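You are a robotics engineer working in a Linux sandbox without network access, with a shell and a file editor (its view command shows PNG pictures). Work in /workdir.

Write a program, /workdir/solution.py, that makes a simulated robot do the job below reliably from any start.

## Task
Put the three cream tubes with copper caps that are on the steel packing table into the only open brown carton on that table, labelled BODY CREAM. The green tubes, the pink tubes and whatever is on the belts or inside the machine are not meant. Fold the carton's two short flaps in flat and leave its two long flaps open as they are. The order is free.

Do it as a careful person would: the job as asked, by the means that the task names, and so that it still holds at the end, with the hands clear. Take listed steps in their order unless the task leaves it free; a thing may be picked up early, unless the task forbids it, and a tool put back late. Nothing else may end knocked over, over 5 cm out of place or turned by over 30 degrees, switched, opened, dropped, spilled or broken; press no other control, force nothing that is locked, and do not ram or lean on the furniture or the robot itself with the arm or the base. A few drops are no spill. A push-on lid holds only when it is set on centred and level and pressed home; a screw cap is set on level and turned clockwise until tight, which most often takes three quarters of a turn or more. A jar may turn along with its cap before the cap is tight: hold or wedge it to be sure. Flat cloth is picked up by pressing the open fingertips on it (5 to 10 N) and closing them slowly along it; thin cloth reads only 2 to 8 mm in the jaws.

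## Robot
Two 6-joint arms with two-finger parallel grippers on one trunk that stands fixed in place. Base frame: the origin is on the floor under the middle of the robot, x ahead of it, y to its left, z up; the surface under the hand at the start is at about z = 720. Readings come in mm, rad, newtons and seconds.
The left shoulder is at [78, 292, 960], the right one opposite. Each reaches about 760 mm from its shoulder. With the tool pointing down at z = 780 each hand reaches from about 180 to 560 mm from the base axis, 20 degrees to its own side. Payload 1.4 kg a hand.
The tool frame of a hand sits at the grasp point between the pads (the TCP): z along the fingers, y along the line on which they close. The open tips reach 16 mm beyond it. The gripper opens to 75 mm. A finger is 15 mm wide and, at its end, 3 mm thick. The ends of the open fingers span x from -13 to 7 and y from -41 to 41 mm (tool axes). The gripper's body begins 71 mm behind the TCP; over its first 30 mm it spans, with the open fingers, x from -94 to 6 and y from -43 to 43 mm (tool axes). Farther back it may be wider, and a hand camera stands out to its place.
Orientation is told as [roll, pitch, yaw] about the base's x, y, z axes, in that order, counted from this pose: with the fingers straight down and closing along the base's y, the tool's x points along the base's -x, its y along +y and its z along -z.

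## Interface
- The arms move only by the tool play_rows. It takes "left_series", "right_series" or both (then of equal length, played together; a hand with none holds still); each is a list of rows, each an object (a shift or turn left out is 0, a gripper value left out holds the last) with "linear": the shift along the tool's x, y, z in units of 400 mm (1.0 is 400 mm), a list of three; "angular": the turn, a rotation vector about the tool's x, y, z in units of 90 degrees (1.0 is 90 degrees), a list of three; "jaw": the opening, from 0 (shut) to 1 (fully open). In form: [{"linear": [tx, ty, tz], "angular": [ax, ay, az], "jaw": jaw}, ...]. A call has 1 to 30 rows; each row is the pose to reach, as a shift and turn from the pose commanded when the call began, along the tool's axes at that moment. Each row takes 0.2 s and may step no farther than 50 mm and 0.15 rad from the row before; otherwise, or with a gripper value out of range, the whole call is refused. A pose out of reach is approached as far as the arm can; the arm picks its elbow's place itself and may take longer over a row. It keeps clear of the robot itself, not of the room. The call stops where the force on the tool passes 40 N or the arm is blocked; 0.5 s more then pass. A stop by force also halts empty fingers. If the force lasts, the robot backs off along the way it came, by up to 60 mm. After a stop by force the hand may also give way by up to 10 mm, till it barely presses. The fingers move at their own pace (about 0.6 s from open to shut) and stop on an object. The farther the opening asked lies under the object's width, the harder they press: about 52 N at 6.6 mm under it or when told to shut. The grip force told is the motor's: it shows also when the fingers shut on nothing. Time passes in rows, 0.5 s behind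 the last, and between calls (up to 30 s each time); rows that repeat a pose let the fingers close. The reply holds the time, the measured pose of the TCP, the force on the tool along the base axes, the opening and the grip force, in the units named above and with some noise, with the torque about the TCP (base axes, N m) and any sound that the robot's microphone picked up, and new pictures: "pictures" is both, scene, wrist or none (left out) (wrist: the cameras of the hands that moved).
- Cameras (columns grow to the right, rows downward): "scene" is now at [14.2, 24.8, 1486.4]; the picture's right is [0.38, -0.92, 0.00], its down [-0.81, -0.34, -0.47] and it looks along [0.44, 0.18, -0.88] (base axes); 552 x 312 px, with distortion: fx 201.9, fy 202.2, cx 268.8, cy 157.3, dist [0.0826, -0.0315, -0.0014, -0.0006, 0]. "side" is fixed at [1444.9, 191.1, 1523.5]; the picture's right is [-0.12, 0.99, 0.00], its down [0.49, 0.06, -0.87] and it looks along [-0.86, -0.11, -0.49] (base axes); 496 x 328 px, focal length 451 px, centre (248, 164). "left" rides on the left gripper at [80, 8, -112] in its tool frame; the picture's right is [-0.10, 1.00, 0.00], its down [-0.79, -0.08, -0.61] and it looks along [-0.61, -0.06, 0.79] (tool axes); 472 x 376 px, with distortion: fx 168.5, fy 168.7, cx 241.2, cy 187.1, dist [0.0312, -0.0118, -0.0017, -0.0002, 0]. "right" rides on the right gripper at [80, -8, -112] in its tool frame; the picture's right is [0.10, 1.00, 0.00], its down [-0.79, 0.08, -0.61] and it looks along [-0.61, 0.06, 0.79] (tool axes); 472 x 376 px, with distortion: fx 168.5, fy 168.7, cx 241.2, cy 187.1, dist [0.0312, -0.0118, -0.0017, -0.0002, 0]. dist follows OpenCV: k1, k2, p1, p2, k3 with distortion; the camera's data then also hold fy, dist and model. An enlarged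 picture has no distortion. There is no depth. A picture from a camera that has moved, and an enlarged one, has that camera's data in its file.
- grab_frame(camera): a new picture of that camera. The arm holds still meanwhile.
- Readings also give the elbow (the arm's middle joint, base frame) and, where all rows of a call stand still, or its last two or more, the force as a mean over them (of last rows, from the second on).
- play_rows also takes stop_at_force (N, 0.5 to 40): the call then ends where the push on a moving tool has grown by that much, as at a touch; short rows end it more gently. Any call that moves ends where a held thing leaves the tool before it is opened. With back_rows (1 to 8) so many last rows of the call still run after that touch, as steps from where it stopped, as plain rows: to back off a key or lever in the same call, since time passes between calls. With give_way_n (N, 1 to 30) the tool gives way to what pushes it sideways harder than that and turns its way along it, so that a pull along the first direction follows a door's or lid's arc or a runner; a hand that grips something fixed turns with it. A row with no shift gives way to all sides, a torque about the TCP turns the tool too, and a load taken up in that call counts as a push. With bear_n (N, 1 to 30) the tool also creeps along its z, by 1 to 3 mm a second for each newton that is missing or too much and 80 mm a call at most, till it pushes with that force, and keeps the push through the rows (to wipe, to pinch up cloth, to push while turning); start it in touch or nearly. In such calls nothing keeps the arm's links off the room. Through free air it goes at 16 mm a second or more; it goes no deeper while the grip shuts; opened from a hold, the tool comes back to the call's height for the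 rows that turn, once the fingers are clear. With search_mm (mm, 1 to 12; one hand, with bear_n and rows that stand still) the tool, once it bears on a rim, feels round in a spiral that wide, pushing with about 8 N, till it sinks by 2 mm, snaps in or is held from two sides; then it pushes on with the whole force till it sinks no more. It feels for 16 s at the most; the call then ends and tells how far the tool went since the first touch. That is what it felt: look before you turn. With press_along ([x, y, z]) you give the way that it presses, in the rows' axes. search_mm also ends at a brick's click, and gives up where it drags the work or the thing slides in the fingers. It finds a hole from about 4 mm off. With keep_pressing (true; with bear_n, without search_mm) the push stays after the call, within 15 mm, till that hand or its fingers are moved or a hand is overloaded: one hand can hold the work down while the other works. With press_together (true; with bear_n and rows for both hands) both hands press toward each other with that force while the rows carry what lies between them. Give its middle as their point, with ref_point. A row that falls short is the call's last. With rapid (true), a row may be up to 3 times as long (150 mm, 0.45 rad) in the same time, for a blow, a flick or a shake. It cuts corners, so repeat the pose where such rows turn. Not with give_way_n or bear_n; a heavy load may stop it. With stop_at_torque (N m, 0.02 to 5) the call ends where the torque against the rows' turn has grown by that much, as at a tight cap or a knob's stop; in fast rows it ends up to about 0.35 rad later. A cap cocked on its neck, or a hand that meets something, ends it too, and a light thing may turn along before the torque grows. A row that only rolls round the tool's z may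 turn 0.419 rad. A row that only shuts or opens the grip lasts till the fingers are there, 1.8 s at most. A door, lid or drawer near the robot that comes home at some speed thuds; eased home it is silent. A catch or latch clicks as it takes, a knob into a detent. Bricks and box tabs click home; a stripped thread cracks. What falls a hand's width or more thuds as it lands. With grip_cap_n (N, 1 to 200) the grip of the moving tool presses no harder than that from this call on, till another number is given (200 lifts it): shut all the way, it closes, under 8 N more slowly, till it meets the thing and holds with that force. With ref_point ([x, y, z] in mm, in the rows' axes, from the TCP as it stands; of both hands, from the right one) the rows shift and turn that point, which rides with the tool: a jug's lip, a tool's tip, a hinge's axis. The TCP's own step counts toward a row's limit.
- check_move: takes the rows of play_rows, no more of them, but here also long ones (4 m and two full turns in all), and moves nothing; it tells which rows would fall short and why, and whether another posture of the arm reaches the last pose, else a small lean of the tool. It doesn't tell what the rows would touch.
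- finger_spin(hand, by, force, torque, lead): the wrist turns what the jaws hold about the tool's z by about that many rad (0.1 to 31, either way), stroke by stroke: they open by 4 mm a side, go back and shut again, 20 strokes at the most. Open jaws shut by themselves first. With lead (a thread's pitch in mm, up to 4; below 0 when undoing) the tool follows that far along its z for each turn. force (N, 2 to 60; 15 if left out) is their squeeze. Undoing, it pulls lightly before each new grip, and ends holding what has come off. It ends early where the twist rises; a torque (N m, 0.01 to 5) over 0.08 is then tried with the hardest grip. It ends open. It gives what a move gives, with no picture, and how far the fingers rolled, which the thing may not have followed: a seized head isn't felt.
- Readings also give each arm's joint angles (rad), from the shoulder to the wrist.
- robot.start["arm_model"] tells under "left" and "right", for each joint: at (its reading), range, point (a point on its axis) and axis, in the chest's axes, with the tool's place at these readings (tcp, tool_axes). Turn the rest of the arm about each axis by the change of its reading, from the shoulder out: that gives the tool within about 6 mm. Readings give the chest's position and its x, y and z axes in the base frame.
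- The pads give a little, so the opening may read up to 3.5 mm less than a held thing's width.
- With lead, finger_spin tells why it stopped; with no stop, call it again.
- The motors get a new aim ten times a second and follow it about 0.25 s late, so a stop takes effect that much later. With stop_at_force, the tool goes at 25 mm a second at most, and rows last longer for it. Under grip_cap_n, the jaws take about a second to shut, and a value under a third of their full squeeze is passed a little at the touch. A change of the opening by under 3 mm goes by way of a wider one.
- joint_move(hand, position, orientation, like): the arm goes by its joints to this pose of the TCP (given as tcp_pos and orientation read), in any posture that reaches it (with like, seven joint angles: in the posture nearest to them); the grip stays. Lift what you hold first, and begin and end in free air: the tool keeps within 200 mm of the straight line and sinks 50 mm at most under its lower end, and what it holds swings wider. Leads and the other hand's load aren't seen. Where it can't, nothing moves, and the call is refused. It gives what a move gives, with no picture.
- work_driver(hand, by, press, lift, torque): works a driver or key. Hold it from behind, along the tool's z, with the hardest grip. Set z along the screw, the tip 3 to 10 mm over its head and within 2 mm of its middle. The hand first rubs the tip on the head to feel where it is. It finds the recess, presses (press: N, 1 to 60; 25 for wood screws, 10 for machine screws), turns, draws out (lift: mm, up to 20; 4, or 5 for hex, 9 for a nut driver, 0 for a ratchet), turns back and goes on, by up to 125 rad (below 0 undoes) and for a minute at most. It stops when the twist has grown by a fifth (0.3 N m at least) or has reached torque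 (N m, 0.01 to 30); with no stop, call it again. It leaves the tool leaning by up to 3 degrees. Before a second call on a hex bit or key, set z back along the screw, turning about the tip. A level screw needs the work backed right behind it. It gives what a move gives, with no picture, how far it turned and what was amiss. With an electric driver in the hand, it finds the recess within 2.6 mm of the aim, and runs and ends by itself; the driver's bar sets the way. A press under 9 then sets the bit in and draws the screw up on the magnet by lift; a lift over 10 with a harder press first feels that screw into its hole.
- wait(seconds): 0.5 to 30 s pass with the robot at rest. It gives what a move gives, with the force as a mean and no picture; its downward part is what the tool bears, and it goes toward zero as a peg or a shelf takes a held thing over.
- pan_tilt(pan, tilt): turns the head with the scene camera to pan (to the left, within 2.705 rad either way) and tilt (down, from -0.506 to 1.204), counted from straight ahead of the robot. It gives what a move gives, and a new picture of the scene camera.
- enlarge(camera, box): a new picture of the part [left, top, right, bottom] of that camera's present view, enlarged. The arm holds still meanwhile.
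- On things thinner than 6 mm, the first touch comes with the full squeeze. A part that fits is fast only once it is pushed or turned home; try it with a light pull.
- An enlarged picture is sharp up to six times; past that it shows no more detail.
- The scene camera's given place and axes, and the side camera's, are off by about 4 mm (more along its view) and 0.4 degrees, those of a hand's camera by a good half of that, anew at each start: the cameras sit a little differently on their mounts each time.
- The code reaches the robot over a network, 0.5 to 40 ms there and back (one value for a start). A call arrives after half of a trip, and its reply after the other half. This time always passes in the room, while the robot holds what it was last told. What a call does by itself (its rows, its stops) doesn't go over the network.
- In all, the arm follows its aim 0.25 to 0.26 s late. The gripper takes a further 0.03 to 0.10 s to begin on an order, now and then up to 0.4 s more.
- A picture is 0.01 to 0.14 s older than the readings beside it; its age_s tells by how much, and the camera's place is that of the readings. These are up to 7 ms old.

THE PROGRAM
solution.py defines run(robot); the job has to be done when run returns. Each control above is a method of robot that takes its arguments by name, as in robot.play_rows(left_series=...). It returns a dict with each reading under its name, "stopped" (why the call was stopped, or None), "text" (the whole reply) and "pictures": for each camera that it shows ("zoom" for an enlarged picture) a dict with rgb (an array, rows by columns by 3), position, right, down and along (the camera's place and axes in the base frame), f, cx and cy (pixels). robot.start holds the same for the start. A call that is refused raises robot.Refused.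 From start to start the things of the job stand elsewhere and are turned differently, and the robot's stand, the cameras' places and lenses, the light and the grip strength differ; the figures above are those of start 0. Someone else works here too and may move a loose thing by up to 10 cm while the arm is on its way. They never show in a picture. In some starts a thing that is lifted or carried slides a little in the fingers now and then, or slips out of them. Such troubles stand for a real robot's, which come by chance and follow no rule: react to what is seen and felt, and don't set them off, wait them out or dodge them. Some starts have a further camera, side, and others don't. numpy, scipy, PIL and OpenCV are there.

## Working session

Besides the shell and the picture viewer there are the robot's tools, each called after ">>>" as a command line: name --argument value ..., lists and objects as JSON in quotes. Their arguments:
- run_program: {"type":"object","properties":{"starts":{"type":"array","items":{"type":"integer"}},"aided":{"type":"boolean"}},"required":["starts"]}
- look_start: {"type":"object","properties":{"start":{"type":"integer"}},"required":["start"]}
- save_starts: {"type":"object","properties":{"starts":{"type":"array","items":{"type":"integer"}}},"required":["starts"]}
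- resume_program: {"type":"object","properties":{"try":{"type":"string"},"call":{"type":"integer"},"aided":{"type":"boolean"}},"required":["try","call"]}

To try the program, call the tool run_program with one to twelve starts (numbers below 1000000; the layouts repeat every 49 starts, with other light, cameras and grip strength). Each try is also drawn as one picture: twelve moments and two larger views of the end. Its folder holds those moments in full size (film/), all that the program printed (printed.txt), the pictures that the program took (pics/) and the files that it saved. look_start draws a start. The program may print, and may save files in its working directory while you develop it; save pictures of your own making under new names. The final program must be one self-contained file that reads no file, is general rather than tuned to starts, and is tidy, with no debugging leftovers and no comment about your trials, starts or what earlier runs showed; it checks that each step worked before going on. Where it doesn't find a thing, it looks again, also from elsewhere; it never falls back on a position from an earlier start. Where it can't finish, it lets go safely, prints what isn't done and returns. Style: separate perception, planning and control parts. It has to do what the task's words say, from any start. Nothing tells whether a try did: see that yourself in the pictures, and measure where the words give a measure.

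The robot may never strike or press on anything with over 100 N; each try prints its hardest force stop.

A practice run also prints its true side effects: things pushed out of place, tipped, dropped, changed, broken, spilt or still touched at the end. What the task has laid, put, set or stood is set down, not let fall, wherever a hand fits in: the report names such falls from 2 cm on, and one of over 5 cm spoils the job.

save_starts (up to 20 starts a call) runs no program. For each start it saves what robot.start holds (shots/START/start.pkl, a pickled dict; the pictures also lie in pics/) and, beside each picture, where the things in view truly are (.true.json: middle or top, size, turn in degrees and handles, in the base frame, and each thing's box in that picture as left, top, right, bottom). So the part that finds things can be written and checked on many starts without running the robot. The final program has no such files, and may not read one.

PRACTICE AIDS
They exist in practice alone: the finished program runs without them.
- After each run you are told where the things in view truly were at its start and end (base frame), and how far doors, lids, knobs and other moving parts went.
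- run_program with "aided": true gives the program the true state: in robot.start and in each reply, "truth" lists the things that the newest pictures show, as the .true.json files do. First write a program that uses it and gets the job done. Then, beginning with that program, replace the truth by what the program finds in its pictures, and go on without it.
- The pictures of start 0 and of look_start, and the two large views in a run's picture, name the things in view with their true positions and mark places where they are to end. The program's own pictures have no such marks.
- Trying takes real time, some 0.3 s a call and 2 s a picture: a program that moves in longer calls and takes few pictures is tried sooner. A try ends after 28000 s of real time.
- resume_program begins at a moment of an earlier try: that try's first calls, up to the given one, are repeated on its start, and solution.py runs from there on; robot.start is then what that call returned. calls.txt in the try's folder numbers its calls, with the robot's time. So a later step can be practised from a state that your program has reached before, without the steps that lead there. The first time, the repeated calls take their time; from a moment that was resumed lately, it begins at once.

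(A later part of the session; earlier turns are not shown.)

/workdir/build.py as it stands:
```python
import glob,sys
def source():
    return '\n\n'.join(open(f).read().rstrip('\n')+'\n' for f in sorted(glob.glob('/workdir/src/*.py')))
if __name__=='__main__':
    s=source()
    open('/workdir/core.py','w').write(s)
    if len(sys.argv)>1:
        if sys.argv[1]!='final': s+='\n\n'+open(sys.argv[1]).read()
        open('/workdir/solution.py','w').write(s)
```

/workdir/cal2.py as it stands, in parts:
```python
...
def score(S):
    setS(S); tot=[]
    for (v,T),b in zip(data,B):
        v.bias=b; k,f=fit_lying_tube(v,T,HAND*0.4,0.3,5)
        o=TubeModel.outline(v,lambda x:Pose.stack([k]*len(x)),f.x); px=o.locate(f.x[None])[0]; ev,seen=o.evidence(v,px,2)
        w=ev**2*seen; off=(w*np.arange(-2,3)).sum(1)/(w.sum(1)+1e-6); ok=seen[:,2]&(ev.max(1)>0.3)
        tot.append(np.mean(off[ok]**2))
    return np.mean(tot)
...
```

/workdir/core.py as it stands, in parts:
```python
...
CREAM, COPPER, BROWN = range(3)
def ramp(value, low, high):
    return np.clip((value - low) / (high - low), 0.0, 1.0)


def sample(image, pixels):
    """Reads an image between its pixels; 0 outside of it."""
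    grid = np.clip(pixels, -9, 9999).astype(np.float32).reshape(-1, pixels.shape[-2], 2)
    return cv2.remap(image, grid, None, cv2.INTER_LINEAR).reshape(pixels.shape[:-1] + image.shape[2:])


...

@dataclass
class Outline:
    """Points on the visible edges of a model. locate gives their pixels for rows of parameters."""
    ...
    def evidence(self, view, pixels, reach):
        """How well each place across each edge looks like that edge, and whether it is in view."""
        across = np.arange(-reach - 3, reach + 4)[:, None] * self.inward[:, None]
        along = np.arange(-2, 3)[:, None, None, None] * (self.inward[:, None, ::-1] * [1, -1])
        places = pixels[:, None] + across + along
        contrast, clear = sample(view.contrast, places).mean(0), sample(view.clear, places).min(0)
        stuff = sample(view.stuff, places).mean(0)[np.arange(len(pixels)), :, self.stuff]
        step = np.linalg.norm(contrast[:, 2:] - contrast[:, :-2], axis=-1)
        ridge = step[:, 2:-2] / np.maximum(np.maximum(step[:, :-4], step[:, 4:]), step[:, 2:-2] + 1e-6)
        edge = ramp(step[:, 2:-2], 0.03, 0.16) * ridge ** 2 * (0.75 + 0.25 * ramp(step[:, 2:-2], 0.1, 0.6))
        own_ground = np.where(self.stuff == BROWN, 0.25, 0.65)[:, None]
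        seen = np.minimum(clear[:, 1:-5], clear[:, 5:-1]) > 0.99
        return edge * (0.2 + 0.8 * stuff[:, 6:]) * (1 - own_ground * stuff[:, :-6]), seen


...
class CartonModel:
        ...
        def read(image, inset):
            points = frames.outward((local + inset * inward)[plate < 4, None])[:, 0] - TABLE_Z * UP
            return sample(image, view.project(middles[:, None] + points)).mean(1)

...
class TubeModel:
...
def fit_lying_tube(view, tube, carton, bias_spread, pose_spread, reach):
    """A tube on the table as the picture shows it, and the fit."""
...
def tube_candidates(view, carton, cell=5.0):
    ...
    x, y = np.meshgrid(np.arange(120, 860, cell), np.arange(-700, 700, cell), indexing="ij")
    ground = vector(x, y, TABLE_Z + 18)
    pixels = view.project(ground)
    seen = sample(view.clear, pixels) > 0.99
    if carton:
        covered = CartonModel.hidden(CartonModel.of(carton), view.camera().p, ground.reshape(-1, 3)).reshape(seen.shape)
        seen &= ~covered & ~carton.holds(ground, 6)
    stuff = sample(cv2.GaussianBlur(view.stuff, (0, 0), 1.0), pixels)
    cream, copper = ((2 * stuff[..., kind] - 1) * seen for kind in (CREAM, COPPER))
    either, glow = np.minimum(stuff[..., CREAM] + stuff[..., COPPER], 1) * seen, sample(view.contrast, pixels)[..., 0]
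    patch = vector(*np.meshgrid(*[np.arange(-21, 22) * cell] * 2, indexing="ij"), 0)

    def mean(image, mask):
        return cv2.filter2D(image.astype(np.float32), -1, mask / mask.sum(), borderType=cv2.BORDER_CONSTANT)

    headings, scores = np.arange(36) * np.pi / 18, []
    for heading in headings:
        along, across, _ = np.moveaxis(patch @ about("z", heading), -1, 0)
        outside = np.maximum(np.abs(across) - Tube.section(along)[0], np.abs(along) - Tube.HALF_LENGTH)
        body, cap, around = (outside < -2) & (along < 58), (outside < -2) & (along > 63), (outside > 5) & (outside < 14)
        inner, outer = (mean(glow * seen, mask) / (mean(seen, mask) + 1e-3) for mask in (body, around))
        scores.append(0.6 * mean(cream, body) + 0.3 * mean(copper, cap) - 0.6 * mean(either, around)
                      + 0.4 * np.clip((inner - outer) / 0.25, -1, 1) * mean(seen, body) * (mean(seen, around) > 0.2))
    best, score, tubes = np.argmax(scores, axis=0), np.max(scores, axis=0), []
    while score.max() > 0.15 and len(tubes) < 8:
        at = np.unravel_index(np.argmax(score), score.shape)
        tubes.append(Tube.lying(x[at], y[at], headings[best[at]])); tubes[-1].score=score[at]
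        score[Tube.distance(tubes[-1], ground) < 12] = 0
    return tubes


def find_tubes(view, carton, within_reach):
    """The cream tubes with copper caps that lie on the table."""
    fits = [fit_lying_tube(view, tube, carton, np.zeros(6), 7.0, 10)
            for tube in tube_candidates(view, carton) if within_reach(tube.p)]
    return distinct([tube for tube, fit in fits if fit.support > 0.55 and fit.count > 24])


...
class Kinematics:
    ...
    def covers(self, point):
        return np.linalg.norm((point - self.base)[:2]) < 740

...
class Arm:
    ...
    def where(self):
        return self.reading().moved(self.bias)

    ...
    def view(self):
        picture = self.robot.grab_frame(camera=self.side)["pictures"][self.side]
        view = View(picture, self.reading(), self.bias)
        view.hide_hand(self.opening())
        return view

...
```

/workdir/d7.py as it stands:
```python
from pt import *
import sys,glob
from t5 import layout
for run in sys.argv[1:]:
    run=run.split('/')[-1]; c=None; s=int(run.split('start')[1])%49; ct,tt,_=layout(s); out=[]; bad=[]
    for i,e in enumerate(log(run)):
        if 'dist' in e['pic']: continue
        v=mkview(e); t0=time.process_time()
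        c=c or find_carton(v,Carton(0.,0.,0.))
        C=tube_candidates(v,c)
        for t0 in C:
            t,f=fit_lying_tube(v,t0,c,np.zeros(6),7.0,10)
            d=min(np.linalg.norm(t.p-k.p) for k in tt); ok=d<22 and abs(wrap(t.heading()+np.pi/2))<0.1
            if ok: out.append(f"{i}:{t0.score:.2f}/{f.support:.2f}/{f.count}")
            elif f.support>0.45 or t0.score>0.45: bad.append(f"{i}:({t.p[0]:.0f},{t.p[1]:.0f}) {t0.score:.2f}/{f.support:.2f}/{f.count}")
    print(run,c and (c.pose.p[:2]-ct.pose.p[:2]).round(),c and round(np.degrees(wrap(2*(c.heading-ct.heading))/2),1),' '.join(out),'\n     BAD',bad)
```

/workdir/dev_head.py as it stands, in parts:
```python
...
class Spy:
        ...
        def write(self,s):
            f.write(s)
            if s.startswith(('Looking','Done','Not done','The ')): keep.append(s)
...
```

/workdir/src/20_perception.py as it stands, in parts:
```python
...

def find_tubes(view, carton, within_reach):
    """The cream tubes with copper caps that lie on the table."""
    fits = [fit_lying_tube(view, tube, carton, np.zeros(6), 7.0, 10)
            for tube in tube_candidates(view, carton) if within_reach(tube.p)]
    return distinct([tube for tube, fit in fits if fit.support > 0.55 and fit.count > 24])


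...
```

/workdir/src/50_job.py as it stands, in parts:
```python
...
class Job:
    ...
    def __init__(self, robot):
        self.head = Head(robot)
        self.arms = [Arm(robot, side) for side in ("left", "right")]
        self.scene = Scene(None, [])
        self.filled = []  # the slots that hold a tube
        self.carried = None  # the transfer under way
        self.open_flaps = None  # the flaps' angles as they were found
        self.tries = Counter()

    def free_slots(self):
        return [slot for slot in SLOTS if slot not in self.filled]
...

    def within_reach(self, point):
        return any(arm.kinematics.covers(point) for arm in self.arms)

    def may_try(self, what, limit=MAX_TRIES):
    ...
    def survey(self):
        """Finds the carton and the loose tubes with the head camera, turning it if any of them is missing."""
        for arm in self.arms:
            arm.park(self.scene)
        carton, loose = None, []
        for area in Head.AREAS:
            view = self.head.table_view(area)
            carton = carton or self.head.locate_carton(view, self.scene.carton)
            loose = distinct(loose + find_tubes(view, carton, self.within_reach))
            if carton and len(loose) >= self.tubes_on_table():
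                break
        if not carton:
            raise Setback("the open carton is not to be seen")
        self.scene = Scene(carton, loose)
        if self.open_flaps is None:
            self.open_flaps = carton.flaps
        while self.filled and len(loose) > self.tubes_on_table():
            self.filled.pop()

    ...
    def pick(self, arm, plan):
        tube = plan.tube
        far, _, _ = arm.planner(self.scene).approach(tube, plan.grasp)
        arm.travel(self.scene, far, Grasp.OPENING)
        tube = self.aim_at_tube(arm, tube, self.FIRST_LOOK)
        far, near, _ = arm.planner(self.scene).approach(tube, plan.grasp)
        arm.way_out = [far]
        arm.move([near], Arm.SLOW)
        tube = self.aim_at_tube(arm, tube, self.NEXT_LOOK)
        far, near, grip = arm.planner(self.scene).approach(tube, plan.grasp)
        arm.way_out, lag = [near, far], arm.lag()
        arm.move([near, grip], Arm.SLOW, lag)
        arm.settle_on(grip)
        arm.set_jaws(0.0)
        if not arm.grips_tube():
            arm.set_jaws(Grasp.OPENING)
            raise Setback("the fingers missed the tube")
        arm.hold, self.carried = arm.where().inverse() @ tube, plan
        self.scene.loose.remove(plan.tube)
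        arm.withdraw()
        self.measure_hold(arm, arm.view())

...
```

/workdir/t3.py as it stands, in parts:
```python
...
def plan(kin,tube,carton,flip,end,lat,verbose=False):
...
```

View /workdir/v/a.png

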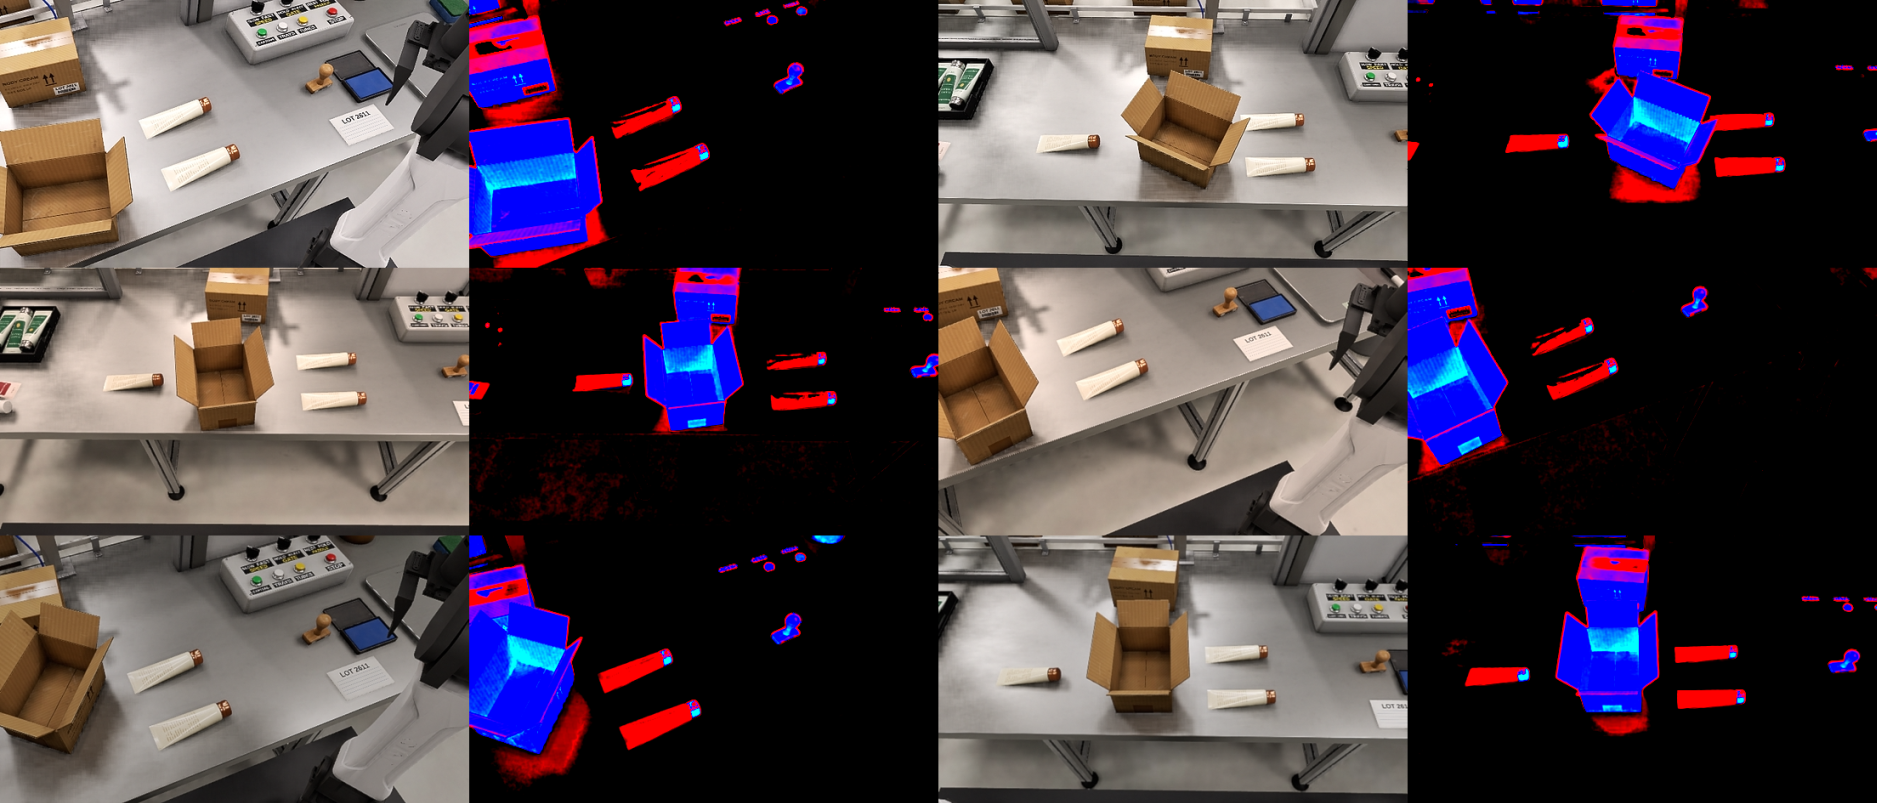

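```bash
cd /workdir && python3 - <<'E'
s=open('src/20_perception.py').read()
old=s[s.index('        stuff = sample(view.stuff, places).mean(0)'):s.index('@dataclass\nclass Fit')]
new='''        stuffs = sample(view.stuff, places).mean(0)
        stuff = stuffs[np.arange(len(pixels)), :, self.stuff]
        step = np.linalg.norm(contrast[:, 2:] - contrast[:, :-2], axis=-1)
        ridge = step[:, 2:-2] / np.maximum(np.maximum(step[:, :-4], step[:, 4:]), step[:, 2:-2] + 1e-6)
        edge = ramp(step[:, 2:-2], 0.03, 0.16) * ridge ** 2 * (0.75 + 0.25 * ramp(step[:, 2:-2], 0.1, 0.6))
        paler = ramp(contrast[:, 6:, 0] - contrast[:, :-6, 0], 0.04, 0.16) * (1 - stuffs[:, 6:, BROWN])
        own = np.maximum(stuff[:, 6:], 0.7 * paler * (self.stuff == CREAM)[:, None])
        own_ground = np.where(self.stuff == BROWN, 0.25, 0.65)[:, None] * stuff[:, :-6]
        seen = np.minimum(clear[:, 1:-5], clear[:, 5:-1]) > 0.99
        return edge * (0.2 + 0.8 * own) * (1 - own_ground), seen


'''
s=s.replace(old,new)
s=s.replace("np.minimum(stuff[..., CREAM] + stuff[..., COPPER], 1) * seen","np.minimum(stuff.sum(-1), 1) * seen").replace("either","coloured")
s=s.replace("while score.max() > 0.15","while score.max() > 0.3")
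open('src/20_perception.py','w').write(s)
E
python3 build.py; sed -i 's/^        tubes.append(Tube.lying(x\[at\], y\[at\], headings\[best\[at\]\]))/&; tubes[-1].score=score[at]/' core.py; sed -i 's/{t.p\[1\]:.0f}) /{t.p[1]:.0f},{np.degrees(t.heading()):.0f},{np.degrees(t0.heading()):.0f}) /' d7.py
(python3 d7.py runs/014_start{3,8,10,12,15,26} > v/o1 & python3 d7.py runs/014_start{31,36,43,45,47,48} > v/o2; wait; cat v/o1 v/o2)
```

```text
014_start3 [4. 0.] -0.4 1:0.81/0.89/67 1:0.79/0.93/42 1:0.77/0.88/67 3:0.84/0.88/67 3:0.79/0.89/67 5:0.83/0.95/44 
     BAD ['3:(637,84,81,80) 0.60/0.33/28', '3:(843,29,90,90) 0.46/0.21/49']
014_start8 [-4.  2.] 0.4 1:0.92/0.93/65 1:0.87/0.92/69 1:0.85/0.90/67 3:0.89/0.91/68 3:0.83/0.90/66 5:0.95/0.93/69 
     BAD ['1:(816,90,-1,0) 0.56/0.45/61', '1:(803,-87,-9,-10) 0.44/0.46/61', '3:(806,80,-0,0) 0.47/0.05/42', '3:(302,118,77,80) 0.46/0.55/29']
014_start10 [2. 3.] 0.2 1:0.81/0.90/66 1:0.80/0.88/67 1:0.76/0.97/43 3:0.84/0.89/67 3:0.82/0.89/67 5:0.86/0.95/46 
     BAD []
014_start12 [-2.  4.] 0.2 1:0.84/0.90/67 1:0.83/0.90/67 1:0.81/0.94/43 3:0.87/0.90/67 3:0.86/0.90/67 5:0.83/0.96/46 
     BAD ['1:(847,31,70,70) 0.46/0.21/64', '3:(859,35,92,90) 0.48/0.66/48', '3:(302,124,73,70) 0.43/0.58/26', '5:(378,-205,-83,-80) 0.31/0.83/20']
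014_start15 [ 1. -1.] 0.2 1:0.90/0.92/76 1:0.83/0.89/67 1:0.80/0.87/67 3:0.88/0.89/69 3:0.85/0.89/68 5:0.94/0.92/75 5:0.64/0.97/33 5:0.50/0.96/27 
     BAD []
014_start26 [5. 7.] -0.7 1:0.79/0.89/69 1:0.76/0.90/66 1:0.74/0.98/40 3:0.82/0.90/66 3:0.78/0.90/66 5:0.77/0.97/42 
     BAD ['3:(697,53,80,80) 0.51/0.49/29', '3:(346,121,97,100) 0.33/0.69/35']
014_start31 [-8.  3.] 0.1 1:0.88/0.91/64 1:0.78/0.90/69 1:0.69/0.87/66 3:0.66/0.86/68 3:0.60/0.82/66 5:0.93/0.92/67 
     BAD ['1:(850,-82,-9,-10) 0.50/0.39/60', '1:(832,-45,-60,-60) 0.46/0.21/66', '3:(622,65,83,80) 0.52/0.42/42', '3:(853,-77,-9,-10) 0.52/0.41/63', '3:(800,44,92,90) 0.49/0.73/48', '3:(832,-41,-60,-60) 0.48/0.22/68', '3:(279,76,99,100) 0.38/0.61/22', '5:(793,-45,-102,-100) 0.52/0.58/47', '5:(841,-71,0,0) 0.50/0.11/42']
014_start36 [9. 1.] 0.9 1:0.94/0.91/76 1:0.84/0.90/67 1:0.84/0.89/67 3:0.87/0.89/68 3:0.84/0.90/66 5:0.98/0.93/76 5:0.32/0.95/18 
     BAD ['1:(770,-27,-180,180) 0.44/0.65/35', '3:(817,33,92,90) 0.43/0.84/49', '3:(768,-24,-180,180) 0.38/0.61/34', '5:(273,-160,-171,-170) 0.30/0.46/16']
014_start43 [ 0. -1.] 0.2 1:0.98/0.93/76 1:0.82/0.89/67 1:0.78/0.91/67 3:0.87/0.91/66 3:0.82/0.89/68 5:1.03/0.93/76 5:0.30/1.00/14 
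     BAD ['1:(825,144,-2,0) 0.55/0.50/60', '1:(808,-36,-10,-10) 0.54/0.43/60', '3:(310,114,83,80) 0.51/0.35/45', '3:(812,34,92,90) 0.49/0.56/49', '3:(803,-34,-9,-10) 0.48/0.27/63', '5:(823,139,-2,0) 0.57/0.45/62', '5:(809,-39,-9,-10) 0.47/0.42/63', '5:(261,-153,178,180) 0.30/0.95/15']
014_start45 [5. 1.] 0.5 1:0.93/0.89/76 1:0.83/0.88/68 1:0.81/0.89/67 3:0.88/0.89/68 3:0.88/0.89/68 5:0.98/0.89/75 5:0.61/0.98/31 5:0.43/0.95/24 
     BAD ['1:(560,-93,101,100) 0.58/0.54/56', '3:(559,-90,101,100) 0.55/0.46/59', '3:(342,110,95,90) 0.33/0.49/50', '5:(556,-56,101,100) 0.39/0.45/44']
014_start47 [-2. -2.] -0.2 1:0.90/0.91/76 1:0.84/0.91/69 3:0.84/0.90/67 3:0.75/0.85/61 5:0.95/0.91/76 
     BAD ['1:(554,-248,98,100) 0.76/0.70/58', '1:(421,-195,82,80) 0.48/0.29/55', '3:(549,-195,101,100) 0.53/0.64/41', '3:(866,28,92,90) 0.33/0.73/49', '5:(338,-115,-95,-90) 0.32/0.52/44']
014_start48 [-2.  5.] 0.5 1:0.85/0.87/76 1:0.56/0.85/66 3:0.50/0.82/66 3:0.48/0.78/66 5:0.89/0.88/76 
     BAD ['1:(655,-256,-82,-80) 0.47/0.65/66']
```

```bash
cd /workdir && python3 - <<'E'
s=open('src/20_perception.py').read()
s=s.replace('''    cream, copper = ((2 * stuff[..., kind] - 1) * seen for kind in (CREAM, COPPER))
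''','''    cream, copper = (2 * stuff[..., CREAM] - 1) * seen, stuff[..., COPPER] * seen
''')
s=s.replace('''        scores.append(0.6 * mean(cream, body) + 0.3 * mean(copper, cap) - 0.6 * mean(coloured, around)
                      + 0.4 * np.clip((inner - outer) / 0.25, -1, 1) * mean(seen, body) * (mean(seen, around) > 0.2))
''','''        paler = np.clip((inner - outer) / 0.25, -1, 1) * mean(seen, body) * (mean(seen, around) > 0.2)
        capped = np.minimum(6 * mean(copper, cap), 2 * mean(seen, cap)) - mean(seen, cap)
        scores.append(0.6 * mean(cream, body) + 0.4 * paler + 0.35 * capped - 0.6 * mean(coloured, around))
''')
s=s.replace("fit_lying_tube(view, tube, carton, np.zeros(6), 7.0, 10)","fit_lying_tube(view, tube, carton, np.zeros(6), 9.0, 12)").replace("while score.max() > 0.3","while score.max() > 0.4")
open('src/20_perception.py','w').write(s)
E
python3 build.py; sed -i 's/^        tubes.append(Tube.lying(x\[at\], y\[at\], headings\[best\[at\]\]))/&; tubes[-1].score=score[at]/' core.py; sed -i 's/7.0,10/9.0,12/' d7.py
(python3 d7.py runs/014_start{3,8,10,12,15,26} > v/o1 & python3 d7.py runs/014_start{31,36,43,45,47,48} > v/o2; wait; cat v/o1 v/o2)
```

```text
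014_start3 [4. 0.] -0.4 1:1.22/0.89/67 1:1.21/0.88/67 1:0.79/0.98/42 3:1.29/0.88/67 3:1.21/0.89/67 5:0.83/0.99/44 
     BAD ['3:(638,85,81,80) 0.60/0.41/36', '3:(875,27,92,90) 0.46/0.69/49']
014_start8 [-4.  2.] 0.4 1:1.27/0.92/69 1:1.24/0.90/67 1:1.04/0.92/65 3:1.29/0.91/68 3:1.22/0.90/66 5:1.10/0.93/69 
     BAD ['1:(819,89,-2,0) 0.56/0.52/60', '1:(302,183,41,40) 0.52/0.24/61', '1:(804,-87,-9,-10) 0.44/0.47/61', '3:(822,78,-1,0) 0.47/0.30/40', '3:(302,117,77,80) 0.46/0.58/29', '3:(808,-82,-9,-10) 0.43/0.45/63', '5:(299,182,40,40) 0.65/0.28/66']
014_start10 [2. 3.] 0.2 1:1.25/0.88/67 1:1.22/0.89/66 1:0.76/0.98/43 3:1.25/0.89/67 3:1.23/0.89/67 5:0.86/0.97/46 
     BAD []
014_start12 [-2.  4.] 0.2 1:1.25/0.90/67 1:1.24/0.90/67 1:0.81/0.94/43 3:1.26/0.90/67 3:1.25/0.90/67 5:0.89/0.95/47 
     BAD ['1:(849,32,71,70) 0.45/0.23/64', '3:(860,37,92,90) 0.48/0.75/47', '3:(302,123,74,70) 0.43/0.66/27']
014_start15 [ 1. -1.] 0.2 1:1.26/0.89/67 1:1.24/0.87/67 1:1.22/0.92/76 3:1.30/0.89/69 3:1.24/0.89/68 5:1.23/0.93/75 5:0.64/0.97/33 5:0.50/0.96/27 
     BAD []
014_start26 [5. 7.] -0.7 1:1.21/0.89/69 1:1.19/0.89/66 1:0.74/0.98/40 3:1.27/0.90/66 3:1.19/0.90/66 5:0.77/0.97/42 
     BAD ['3:(698,53,81,80) 0.51/0.56/29']
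014_start31 [-8.  3.] 0.1 1:1.21/0.91/69 1:1.12/0.88/65 1:1.11/0.86/66 3:1.10/0.86/68 3:0.99/0.82/66 5:1.17/0.89/69 
     BAD ['1:(853,-81,-9,-10) 0.50/0.45/60', '1:(835,-45,-61,-60) 0.45/0.22/66', '3:(622,66,84,80) 0.52/0.48/45', '3:(855,-76,-9,-10) 0.52/0.44/63', '3:(800,44,93,90) 0.49/0.75/48', '3:(835,-40,-61,-60) 0.48/0.24/68', '3:(782,-46,151,150) 0.48/0.16/72', '5:(793,-45,-102,-100) 0.52/0.58/47', '5:(856,-73,-0,0) 0.50/0.31/38']
014_start36 [9. 1.] 0.9 1:1.29/0.90/67 1:1.24/0.89/67 1:1.21/0.92/76 3:1.28/0.89/68 3:1.24/0.89/66 5:1.25/0.93/76 
     BAD ['1:(775,2,153,150) 0.67/0.41/51', '1:(786,148,179,180) 0.64/0.36/67', '1:(785,105,161,160) 0.61/0.26/55', '1:(778,69,-151,-150) 0.52/0.31/52', '1:(771,-31,-173,-170) 0.42/0.59/36', '3:(773,7,153,150) 0.51/0.34/48', '3:(817,33,92,90) 0.42/0.83/50', '5:(787,148,178,180) 0.68/0.39/70', '5:(776,-1,153,150) 0.63/0.33/54', '5:(785,111,161,160) 0.61/0.26/66', '5:(783,68,-151,-150) 0.48/0.29/58']
014_start43 [ 0. -1.] 0.2 1:1.26/0.89/67 1:1.25/0.93/76 1:1.23/0.91/67 3:1.28/0.90/66 3:1.25/0.89/68 5:1.25/0.93/76 
     BAD ['1:(827,144,-3,0) 0.55/0.53/60', '1:(810,-35,-10,-10) 0.54/0.46/60', '3:(310,114,84,80) 0.51/0.39/45', '3:(812,32,92,90) 0.49/0.66/49', '3:(812,-34,-8,-10) 0.48/0.36/63', '5:(826,138,-3,0) 0.57/0.51/62', '5:(810,-39,-9,-10) 0.47/0.44/63']
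014_start45 [5. 1.] 0.5 1:1.27/0.88/68 1:1.24/0.89/67 1:1.18/0.89/76 3:1.29/0.89/68 3:1.25/0.89/68 5:1.23/0.89/75 5:0.61/0.99/31 5:0.43/0.97/23 
     BAD ['1:(560,-92,101,100) 0.58/0.55/55', '3:(559,-90,101,100) 0.55/0.46/59']
014_start47 [-2. -2.] -0.2 1:1.25/0.91/69 1:1.19/0.91/76 1:1.17/0.88/60 3:1.25/0.90/67 3:1.15/0.85/61 5:1.22/0.91/76 
     BAD ['1:(554,-200,94,90) 0.60/0.68/39', '1:(420,-194,86,80) 0.48/0.36/58', '3:(550,-201,101,100) 0.55/0.65/41']
014_start48 [-2.  5.] 0.5 1:1.21/0.86/76 1:0.97/0.84/66 1:0.92/0.79/65 3:0.90/0.81/66 3:0.88/0.78/66 5:1.21/0.86/76 
     BAD []
```

```bash
cd /workdir && python3 - <<'E'
s=open('src/20_perception.py').read()
s=s.replace("while score.max() > 0.4","while score.max() > 0.58").replace("fit.support > 0.55 and fit.count > 24","fit.support > 0.65 and fit.count > 24")
open('src/20_perception.py','w').write(s)
s=open('src/50_job.py').read()
s=s.replace('''        self.tries = Counter()
''','''        self.tries = Counter()
        self.pick_spots = []  # where a tube has been reached for
''')
s=s.replace('''    def within_reach(self, point):
        return any(arm.kinematics.covers(point) for arm in self.arms)
''','''    def worth_trying(self, point):
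        tried = sum(np.linalg.norm(spot - point) < 15 for spot in self.pick_spots)
        return tried < self.MAX_TRIES and any(arm.kinematics.covers(point) for arm in self.arms)
''').replace("self.within_reach","self.worth_trying")
s=s.replace('''        tube = plan.tube
''','''        tube = plan.tube
        self.pick_spots.append(tube.p)
''')
open('src/50_job.py','w').write(s)
s=open('src/20_perception.py').read()
s=s.replace("within_reach","wanted").replace('"""The cream tubes with copper caps that lie on the table."""','"""The cream tubes with copper caps that lie on the table at wanted places, the surest first."""')
open('src/20_perception.py','w').write(s)
E
python3 build.py dev_log.py
```

```text
(no output)
```

>>> run_program --starts '[6,0,12,48,26,45]' --aided true

```text
start 6: the program ran to its end; ended at 332 s after 146 calls; force stops 0; side effects: none; picture: runs/015_start6/film.png
truly, at the start (base frame, mm): body cream tube middle [580.0, 304.0, 730.0], turned 0.0 degrees; cardboard carton middle [531.0, -6.0, 777.0], turned 7.0 degrees; body cream tube middle [520.0, -257.0, 730.0], turned 0.0 degrees; body cream tube middle [660.0, -256.0, 730.0], turned 0.0 degrees; left carton flap middle [419.0, -19.0, 859.0], turned to -35.0 degrees (shut 90.0, open 0.0); right carton flap middle [643.0, 7.0, 859.0], turned to -35.0 degrees (shut 90.0, open 0.0); front carton flap middle [541.0, -94.0, 862.0], turned to -35.0 degrees (shut 90.0, open 0.0); back carton flap middle [521.0, 82.0, 862.0], turned to -35.0 degrees (shut 90.0, open 0.0); tube cap middle [488.0, 627.0, 740.0], turned 178.0 degrees; foot balm tube middle [490.0, 706.0, 730.0], turned 178.0 degrees
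truly, at the end (base frame, mm): body cream tube middle [536.0, 0.0, 748.0], turned -94.0 degrees; cardboard carton middle [530.0, -6.0, 777.0], turned 7.0 degrees; body cream tube middle [532.0, 39.0, 736.0], turned -87.0 degrees; body cream tube middle [540.0, -31.0, 736.0], turned -80.0 degrees; left carton flap middle [470.0, -13.0, 832.0], turned to 88.7 degrees (shut 90.0, open 0.0); right carton flap middle [590.0, 1.0, 834.0], turned to 85.7 degrees (shut 90.0, open 0.0); tube cap middle [488.0, 627.0, 740.0], turned 178.0 degrees; lot card middle [485.0, -660.0, 721.0], turned -90.0 degrees; foot balm tube middle [490.0, 706.0, 730.0], turned 178.0 degrees
truly, parts that move: left carton flap turns from 90 (shut) to 0 (open) degrees: -35 at the start, -88.5 to 88.9 on the way, 88.7 at the end; right carton flap turns from 90 (shut) to 0 (open) degrees: -35 at the start, -35 to 85.7 on the way, 85.7 at the end; front carton flap turns from 90 (shut) to 0 (open) degrees: -35 at the start, -35 to -34.9 on the way, -34.9 at the end; back carton flap turns from 90 (shut) to 0 (open) degrees: -35 at the start, -35 to -34.9 on the way, -34.9 at the end; carton belt button slides from 0 (shut) to 4 (open) mm: -0 at the start, -0 to -0 on the way, -0 at the end; tray belt button slides from 0 (shut) to 4 (open) mm: -0 at the start, -0 to -0 on the way, -0 at the end; belt speed switch turns from -40 (shut) to 40 (open) degrees: -40 at the start, -40 to -40 on the way, -40 at the end; tube belt button slides from 0 (shut) to 4 (open) mm: -0 at the start, -0 to -0 on the way, -0 at the end
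Done: three tubes packed and both short flaps folded in.

start 0: the program ran to its end; ended at 397 s after 156 calls; force stops 0; side effects: none; picture: runs/015_start0/film.png
truly, at the start (base frame, mm): body cream tube middle [430.0, 354.0, 730.0], turned 0.0 degrees; cardboard carton middle [506.0, 96.0, 777.0], turned 175.0 degrees; body cream tube middle [370.0, -207.0, 730.0], turned 0.0 degrees; body cream tube middle [510.0, -206.0, 730.0], turned 0.0 degrees; left carton flap middle [618.0, 87.0, 859.0], turned to -35.0 degrees (shut 90.0, open 0.0); right carton flap middle [394.0, 105.0, 859.0], turned to -35.0 degrees (shut 90.0, open 0.0); front carton flap middle [513.0, 184.0, 862.0], turned to -35.0 degrees (shut 90.0, open 0.0); back carton flap middle [499.0, 7.0, 862.0], turned to -35.0 degrees (shut 90.0, open 0.0); tube cap middle [430.0, 275.0, 740.0], turned 0.0 degrees; tube cap middle [370.0, -286.0, 740.0], turned 0.0 degrees; tube cap middle [510.0, -285.0, 740.0], turned 0.0 degrees
truly, at the end (base frame, mm): body cream tube middle [513.0, 52.0, 736.0], turned -92.0 degrees; cardboard carton middle [505.0, 96.0, 777.0], turned 176.0 degrees; body cream tube middle [512.0, 123.0, 736.0], turned -100.0 degrees; body cream tube middle [513.0, 92.0, 747.0], turned -86.0 degrees; left carton flap middle [565.0, 91.0, 831.0], turned to 90.7 degrees (shut 90.0, open 0.0); right carton flap middle [378.0, 106.0, 830.0], turned to -92.0 degrees (shut 90.0, open 0.0); lot card middle [335.0, -610.0, 721.0], turned -90.0 degrees; tube cap middle [338.0, 677.0, 740.0], turned 178.0 degrees; rubber stamp middle [470.0, -580.0, 759.0], turned -85.0 degrees; foot balm tube middle [340.0, 756.0, 730.0], turned 178.0 degrees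; ink pad middle [460.0, -695.0, 728.0], turned -90.0 degrees; foot balm tube middle [410.0, 754.0, 730.0], turned -6.0 degrees
truly, parts that move: left carton flap turns from 90 (shut) to 0 (open) degrees: -35 at the start, -35 to 90.7 on the way, 90.7 at the end; right carton flap turns from 90 (shut) to 0 (open) degrees: -35 at the start, -92.3 to -35 on the way, -92 at the end; front carton flap turns from 90 (shut) to 0 (open) degrees: -35 at the start, -35 to -35 on the way, -35 at the end; back carton flap turns from 90 (shut) to 0 (open) degrees: -35 at the start, -35 to -34.9 on the way, -34.9 at the end; carton belt button slides from 0 (shut) to 4 (open) mm: -0 at the start, -0 to -0 on the way, -0 at the end; tray belt button slides from 0 (shut) to 4 (open) mm: -0 at the start, -0 to -0 on the way, -0 at the end; belt speed switch turns from -40 (shut) to 40 (open) degrees: -40 at the start, -40 to -40 on the way, -40 at the end; tube belt button slides from 0 (shut) to 4 (open) mm: -0 at the start, -0 to -0 on the way, -0 at the end
Looking again: the right arm could not reach a pose
Looking again: the right arm could not reach a pose
Looking again: the right arm could not reach a pose
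Looking again: the right arm could not reach a pose
Not done: a short flap stands at -94 instead of 90 degrees

start 12: the program ran to its end; ended at 381 s after 161 calls; force stops 0; side effects: none; picture: runs/015_start12/film.png
truly, at the start (base frame, mm): body cream tube middle [430.0, 354.0, 730.0], turned 0.0 degrees; cardboard carton middle [409.0, 136.0, 777.0], turned -104.0 degrees; body cream tube middle [370.0, -206.0, 730.0], turned 0.0 degrees; body cream tube middle [510.0, -206.0, 730.0], turned 0.0 degrees; left carton flap middle [437.0, 245.0, 859.0], turned to -35.0 degrees (shut 90.0, open 0.0); right carton flap middle [381.0, 27.0, 859.0], turned to -35.0 degrees (shut 90.0, open 0.0); tube cap middle [370.0, -286.0, 740.0], turned 0.0 degrees; tube cap middle [510.0, -285.0, 740.0], turned 0.0 degrees; front carton flap middle [323.0, 158.0, 862.0], turned to -35.0 degrees (shut 90.0, open 0.0); back carton flap middle [495.0, 114.0, 862.0], turned to -35.0 degrees (shut 90.0, open 0.0); tube cap middle [430.0, 275.0, 740.0], turned 0.0 degrees; carton belt button middle [630.0, -495.0, 791.0], slid to -0.0 (shut 0.0, open 4.0); rubber stamp middle [470.0, -580.0, 759.0], turned -85.0 degrees; lot card middle [335.0, -610.0, 721.0], turned -90.0 degrees; tray belt button middle [630.0, -555.0, 791.0], slid to -0.0 (shut 0.0, open 4.0); belt speed switch middle [711.0, -525.0, 800.0], turned to -40.0 degrees (shut -40.0, open 40.0)
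truly, at the end (base frame, mm): body cream tube middle [368.0, 146.0, 736.0], turned 172.0 degrees; cardboard carton middle [409.0, 136.0, 777.0], turned -104.0 degrees; body cream tube middle [412.0, 149.0, 755.0], turned -27.0 degrees; body cream tube middle [419.0, 133.0, 736.0], turned -10.0 degrees; left carton flap middle [424.0, 194.0, 831.0], turned to 90.8 degrees (shut 90.0, open 0.0); right carton flap middle [395.0, 78.0, 832.0], turned to 89.0 degrees (shut 90.0, open 0.0); lot card middle [335.0, -610.0, 721.0], turned -90.0 degrees; tube cap middle [337.0, 677.0, 740.0], turned 178.0 degrees; rubber stamp middle [470.0, -580.0, 759.0], turned -85.0 degrees; foot balm tube middle [340.0, 756.0, 730.0], turned 178.0 degrees; front carton flap middle [323.0, 158.0, 862.0], turned to -34.8 degrees (shut 90.0, open 0.0); ink pad middle [460.0, -695.0, 728.0], turned -90.0 degrees; foot balm tube middle [409.0, 754.0, 730.0], turned -6.0 degrees; tube cap middle [380.0, 225.0, 745.0], turned 172.0 degrees
truly, parts that move: left carton flap turns from 90 (shut) to 0 (open) degrees: -35 at the start, -80 to 91 on the way, 90.8 at the end; right carton flap turns from 90 (shut) to 0 (open) degrees: -35 at the start, -88.7 to 89 on the way, 89 at the end; front carton flap turns from 90 (shut) to 0 (open) degrees: -35 at the start, -35 to -34.8 on the way, -34.8 at the end; back carton flap turns from 90 (shut) to 0 (open) degrees: -35 at the start, -35 to -34.8 on the way, -34.8 at the end; carton belt button slides from 0 (shut) to 4 (open) mm: -0 at the start, -0 to -0 on the way, -0 at the end; tray belt button slides from 0 (shut) to 4 (open) mm: -0 at the start, -0 to -0 on the way, -0 at the end; belt speed switch turns from -40 (shut) to 40 (open)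 degrees: -40 at the start, -40 to -40 on the way, -40 at the end; tube belt button slides from 0 (shut) to 4 (open) mm: -0 at the start, -0 to -0 on the way, -0 at the end
Done: three tubes packed and both short flaps folded in.

start 48: the program ran to its end; ended at 459 s after 180 calls; force stops 0; side effects: none; picture: runs/015_start48/film.png
truly, at the start (base frame, mm): body cream tube middle [580.0, 304.0, 730.0], turned 0.0 degrees; cardboard carton middle [532.0, 39.0, 777.0], turned 8.0 degrees; body cream tube middle [520.0, -257.0, 730.0], turned 0.0 degrees; body cream tube middle [660.0, -256.0, 730.0], turned 0.0 degrees; left carton flap middle [420.0, 23.0, 859.0], turned to -35.0 degrees (shut 90.0, open 0.0); right carton flap middle [644.0, 55.0, 859.0], turned to -35.0 degrees (shut 90.0, open 0.0); front carton flap middle [545.0, -49.0, 862.0], turned to -35.0 degrees (shut 90.0, open 0.0); back carton flap middle [519.0, 127.0, 862.0], turned to -35.0 degrees (shut 90.0, open 0.0); tube cap middle [488.0, 627.0, 740.0], turned 178.0 degrees; foot balm tube middle [490.0, 706.0, 730.0], turned 178.0 degrees
truly, at the end (base frame, mm): body cream tube middle [546.0, 3.0, 736.0], turned -84.0 degrees; cardboard carton middle [532.0, 39.0, 777.0], turned 8.0 degrees; body cream tube middle [530.0, 54.0, 736.0], turned -80.0 degrees; body cream tube middle [548.0, 30.0, 756.0], turned -73.0 degrees; left carton flap middle [473.0, 30.0, 832.0], turned to 88.8 degrees (shut 90.0, open 0.0); right carton flap middle [592.0, 47.0, 832.0], turned to 89.8 degrees (shut 90.0, open 0.0); tube cap middle [488.0, 627.0, 740.0], turned 178.0 degrees; lot card middle [485.0, -660.0, 721.0], turned -90.0 degrees; foot balm tube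 middle [490.0, 706.0, 730.0], turned 178.0 degrees
truly, parts that move: left carton flap turns from 90 (shut) to 0 (open) degrees: -35 at the start, -92.5 to 89 on the way, 88.8 at the end; right carton flap turns from 90 (shut) to 0 (open) degrees: -35 at the start, -35 to 89.8 on the way, 89.8 at the end; front carton flap turns from 90 (shut) to 0 (open) degrees: -35 at the start, -36.2 to -35 on the way, -36.1 at the end; back carton flap turns from 90 (shut) to 0 (open) degrees: -35 at the start, -35 to -34.9 on the way, -34.9 at the end; carton belt button slides from 0 (shut) to 4 (open) mm: -0 at the start, -0 to -0 on the way, -0 at the end; tray belt button slides from 0 (shut) to 4 (open) mm: -0 at the start, -0 to -0 on the way, -0 at the end; belt speed switch turns from -40 (shut) to 40 (open) degrees: -40 at the start, -40 to -40 on the way, -40 at the end; tube belt button slides from 0 (shut) to 4 (open) mm: -0 at the start, -0 to -0 on the way, -0 at the end
Looking again: the tube slipped out of the right hand
Looking again: the right arm stopped: stopped in row 1 (right hand): the held thing left the tool; the commanded pose is now the measured one
Looking again: the tube slipped out of the right hand
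Looking again: the tube slipped out of the left hand
Done: three tubes packed and both short flaps folded in.

start 26: the program ran to its end; ended at 422 s after 182 calls; force stops 0; side effects: none; picture: runs/015_start26/film.png
truly, at the start (base frame, mm): body cream tube middle [480.0, 304.0, 730.0], turned 0.0 degrees; cardboard carton middle [435.0, 91.0, 777.0], turned -102.0 degrees; body cream tube middle [420.0, -257.0, 730.0], turned 0.0 degrees; body cream tube middle [560.0, -256.0, 730.0], turned 0.0 degrees; left carton flap middle [459.0, 201.0, 859.0], turned to -35.0 degrees (shut 90.0, open 0.0); right carton flap middle [411.0, -19.0, 859.0], turned to -35.0 degrees (shut 90.0, open 0.0); front carton flap middle [348.0, 110.0, 862.0], turned to -35.0 degrees (shut 90.0, open 0.0); back carton flap middle [522.0, 72.0, 862.0], turned to -35.0 degrees (shut 90.0, open 0.0); tube cap middle [388.0, 627.0, 740.0], turned 178.0 degrees; foot balm tube middle [390.0, 706.0, 730.0], turned 178.0 degrees; tube cap middle [420.0, -336.0, 740.0], turned 0.0 degrees; foot balm tube middle [460.0, 704.0, 730.0], turned -6.0 degrees; tube cap middle [480.0, 225.0, 740.0], turned 0.0 degrees
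truly, at the end (base frame, mm): body cream tube middle [414.0, 90.0, 736.0], turned 168.0 degrees; cardboard carton middle [438.0, 91.0, 777.0], turned -104.0 degrees; body cream tube middle [436.0, 91.0, 758.0], turned -19.0 degrees; body cream tube middle [471.0, 87.0, 736.0], turned -12.0 degrees; left carton flap middle [452.0, 149.0, 830.0], turned to 92.8 degrees (shut 90.0, open 0.0); right carton flap middle [424.0, 33.0, 831.0], turned to 91.6 degrees (shut 90.0, open 0.0); tube cap middle [388.0, 627.0, 740.0], turned 178.0 degrees; lot card middle [385.0, -660.0, 721.0], turned -90.0 degrees; foot balm tube middle [390.0, 706.0, 730.0], turned 178.0 degrees; rubber stamp middle [520.0, -630.0, 759.0], turned -85.0 degrees; foot balm tube middle [460.0, 704.0, 730.0], turned -6.0 degrees
truly, parts that move: left carton flap turns from 90 (shut) to 0 (open) degrees: -35 at the start, -35 to 93.1 on the way, 92.8 at the end; right carton flap turns from 90 (shut) to 0 (open) degrees: -35 at the start, -83.6 to 91.6 on the way, 91.6 at the end; front carton flap turns from 90 (shut) to 0 (open) degrees: -35 at the start, -35 to -34.9 on the way, -34.9 at the end; back carton flap turns from 90 (shut) to 0 (open) degrees: -35 at the start, -62.3 to -35 on the way, -37.6 at the end; tray belt button slides from 0 (shut) to 4 (open) mm: -0 at the start, -0 to -0 on the way, -0 at the end; belt speed switch turns from -40 (shut) to 40 (open) degrees: -40 at the start, -40 to -40 on the way, -40 at the end; tube belt button slides from 0 (shut) to 4 (open) mm: -0 at the start, -0 to -0 on the way, -0 at the end; reject gate switch turns from -40 (shut) to 40 (open) degrees: -40 at the start, -40 to -40 on the way, -40 at the end
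Looking again: the tube slipped out of the right hand
Done: three tubes packed and both short flaps folded in.

start 45: the program ran to its end; ended at 412 s after 157 calls; force stops 0; side effects: none; picture: runs/015_start45/film.png
truly, at the start (base frame, mm): body cream tube middle [480.0, 404.0, 730.0], turned 0.0 degrees; cardboard carton middle [475.0, 86.0, 777.0], turned -179.0 degrees; body cream tube middle [420.0, -156.0, 730.0], turned 0.0 degrees; body cream tube middle [560.0, -156.0, 730.0], turned 0.0 degrees; left carton flap middle [588.0, 89.0, 859.0], turned to -35.0 degrees (shut 90.0, open 0.0); right carton flap middle [362.0, 83.0, 859.0], turned to -35.0 degrees (shut 90.0, open 0.0); tube cap middle [420.0, -236.0, 740.0], turned 0.0 degrees; tube cap middle [560.0, -235.0, 740.0], turned 0.0 degrees; rubber stamp middle [520.0, -530.0, 759.0], turned -85.0 degrees; back carton flap middle [477.0, -3.0, 862.0], turned to -35.0 degrees (shut 90.0, open 0.0); lot card middle [385.0, -560.0, 721.0], turned -90.0 degrees; carton belt button middle [680.0, -445.0, 791.0], slid to -0.0 (shut 0.0, open 4.0); ink pad middle [510.0, -645.0, 728.0], turned -90.0 degrees; tube belt button middle [680.0, -565.0, 791.0], slid to -0.0 (shut 0.0, open 4.0); tube cap middle [480.0, 325.0, 740.0], turned 0.0 degrees; tube cap middle [387.0, 727.0, 740.0], turned 178.0 degrees
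truly, at the end (base frame, mm): body cream tube middle [486.0, 53.0, 736.0], turned -94.0 degrees; cardboard carton middle [474.0, 86.0, 777.0], turned -179.0 degrees; body cream tube middle [480.0, 112.0, 736.0], turned -96.0 degrees; body cream tube middle [490.0, 78.0, 757.0], turned -87.0 degrees; left carton flap middle [534.0, 87.0, 833.0], turned to 88.1 degrees (shut 90.0, open 0.0); right carton flap middle [348.0, 83.0, 838.0], turned to -78.9 degrees (shut 90.0, open 0.0); lot card middle [385.0, -560.0, 721.0], turned -90.0 degrees; tube cap middle [387.0, 727.0, 740.0], turned 178.0 degrees; rubber stamp middle [520.0, -530.0, 759.0], turned -85.0 degrees; ink pad middle [510.0, -645.0, 728.0], turned -90.0 degrees; foot balm tube middle [390.0, 806.0, 730.0], turned 178.0 degrees
truly, parts that move: left carton flap turns from 90 (shut) to 0 (open) degrees: -35 at the start, -35 to 88.1 on the way, 88.1 at the end; right carton flap turns from 90 (shut) to 0 (open) degrees: -35 at the start, -79.1 to -35 on the way, -78.9 at the end; back carton flap turns from 90 (shut) to 0 (open) degrees: -35 at the start, -35 to -34.9 on the way, -34.9 at the end; carton belt button slides from 0 (shut) to 4 (open) mm: -0 at the start, -0 to -0 on the way, -0 at the end; tube belt button slides from 0 (shut) to 4 (open) mm: -0 at the start, -0 to -0 on the way, -0 at the end; belt speed switch turns from -40 (shut) to 40 (open) degrees: -40 at the start, -40 to -40 on the way, -40 at the end; front carton flap turns from 90 (shut) to 0 (open) degrees: -35 at the start, -35 to -34.9 on the way, -34.9 at the end; tray belt button slides from 0 (shut) to 4 (open) mm: -0 at the start, -0 to -0 on the way, -0 at the end
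Looking again: the right arm could not reach a pose
Looking again: the right arm could not reach a pose
Looking again: the right arm could not reach a pose
Looking again: the right arm could not reach a pose
Not done: a short flap stands at -82 instead of 90 degrees
```

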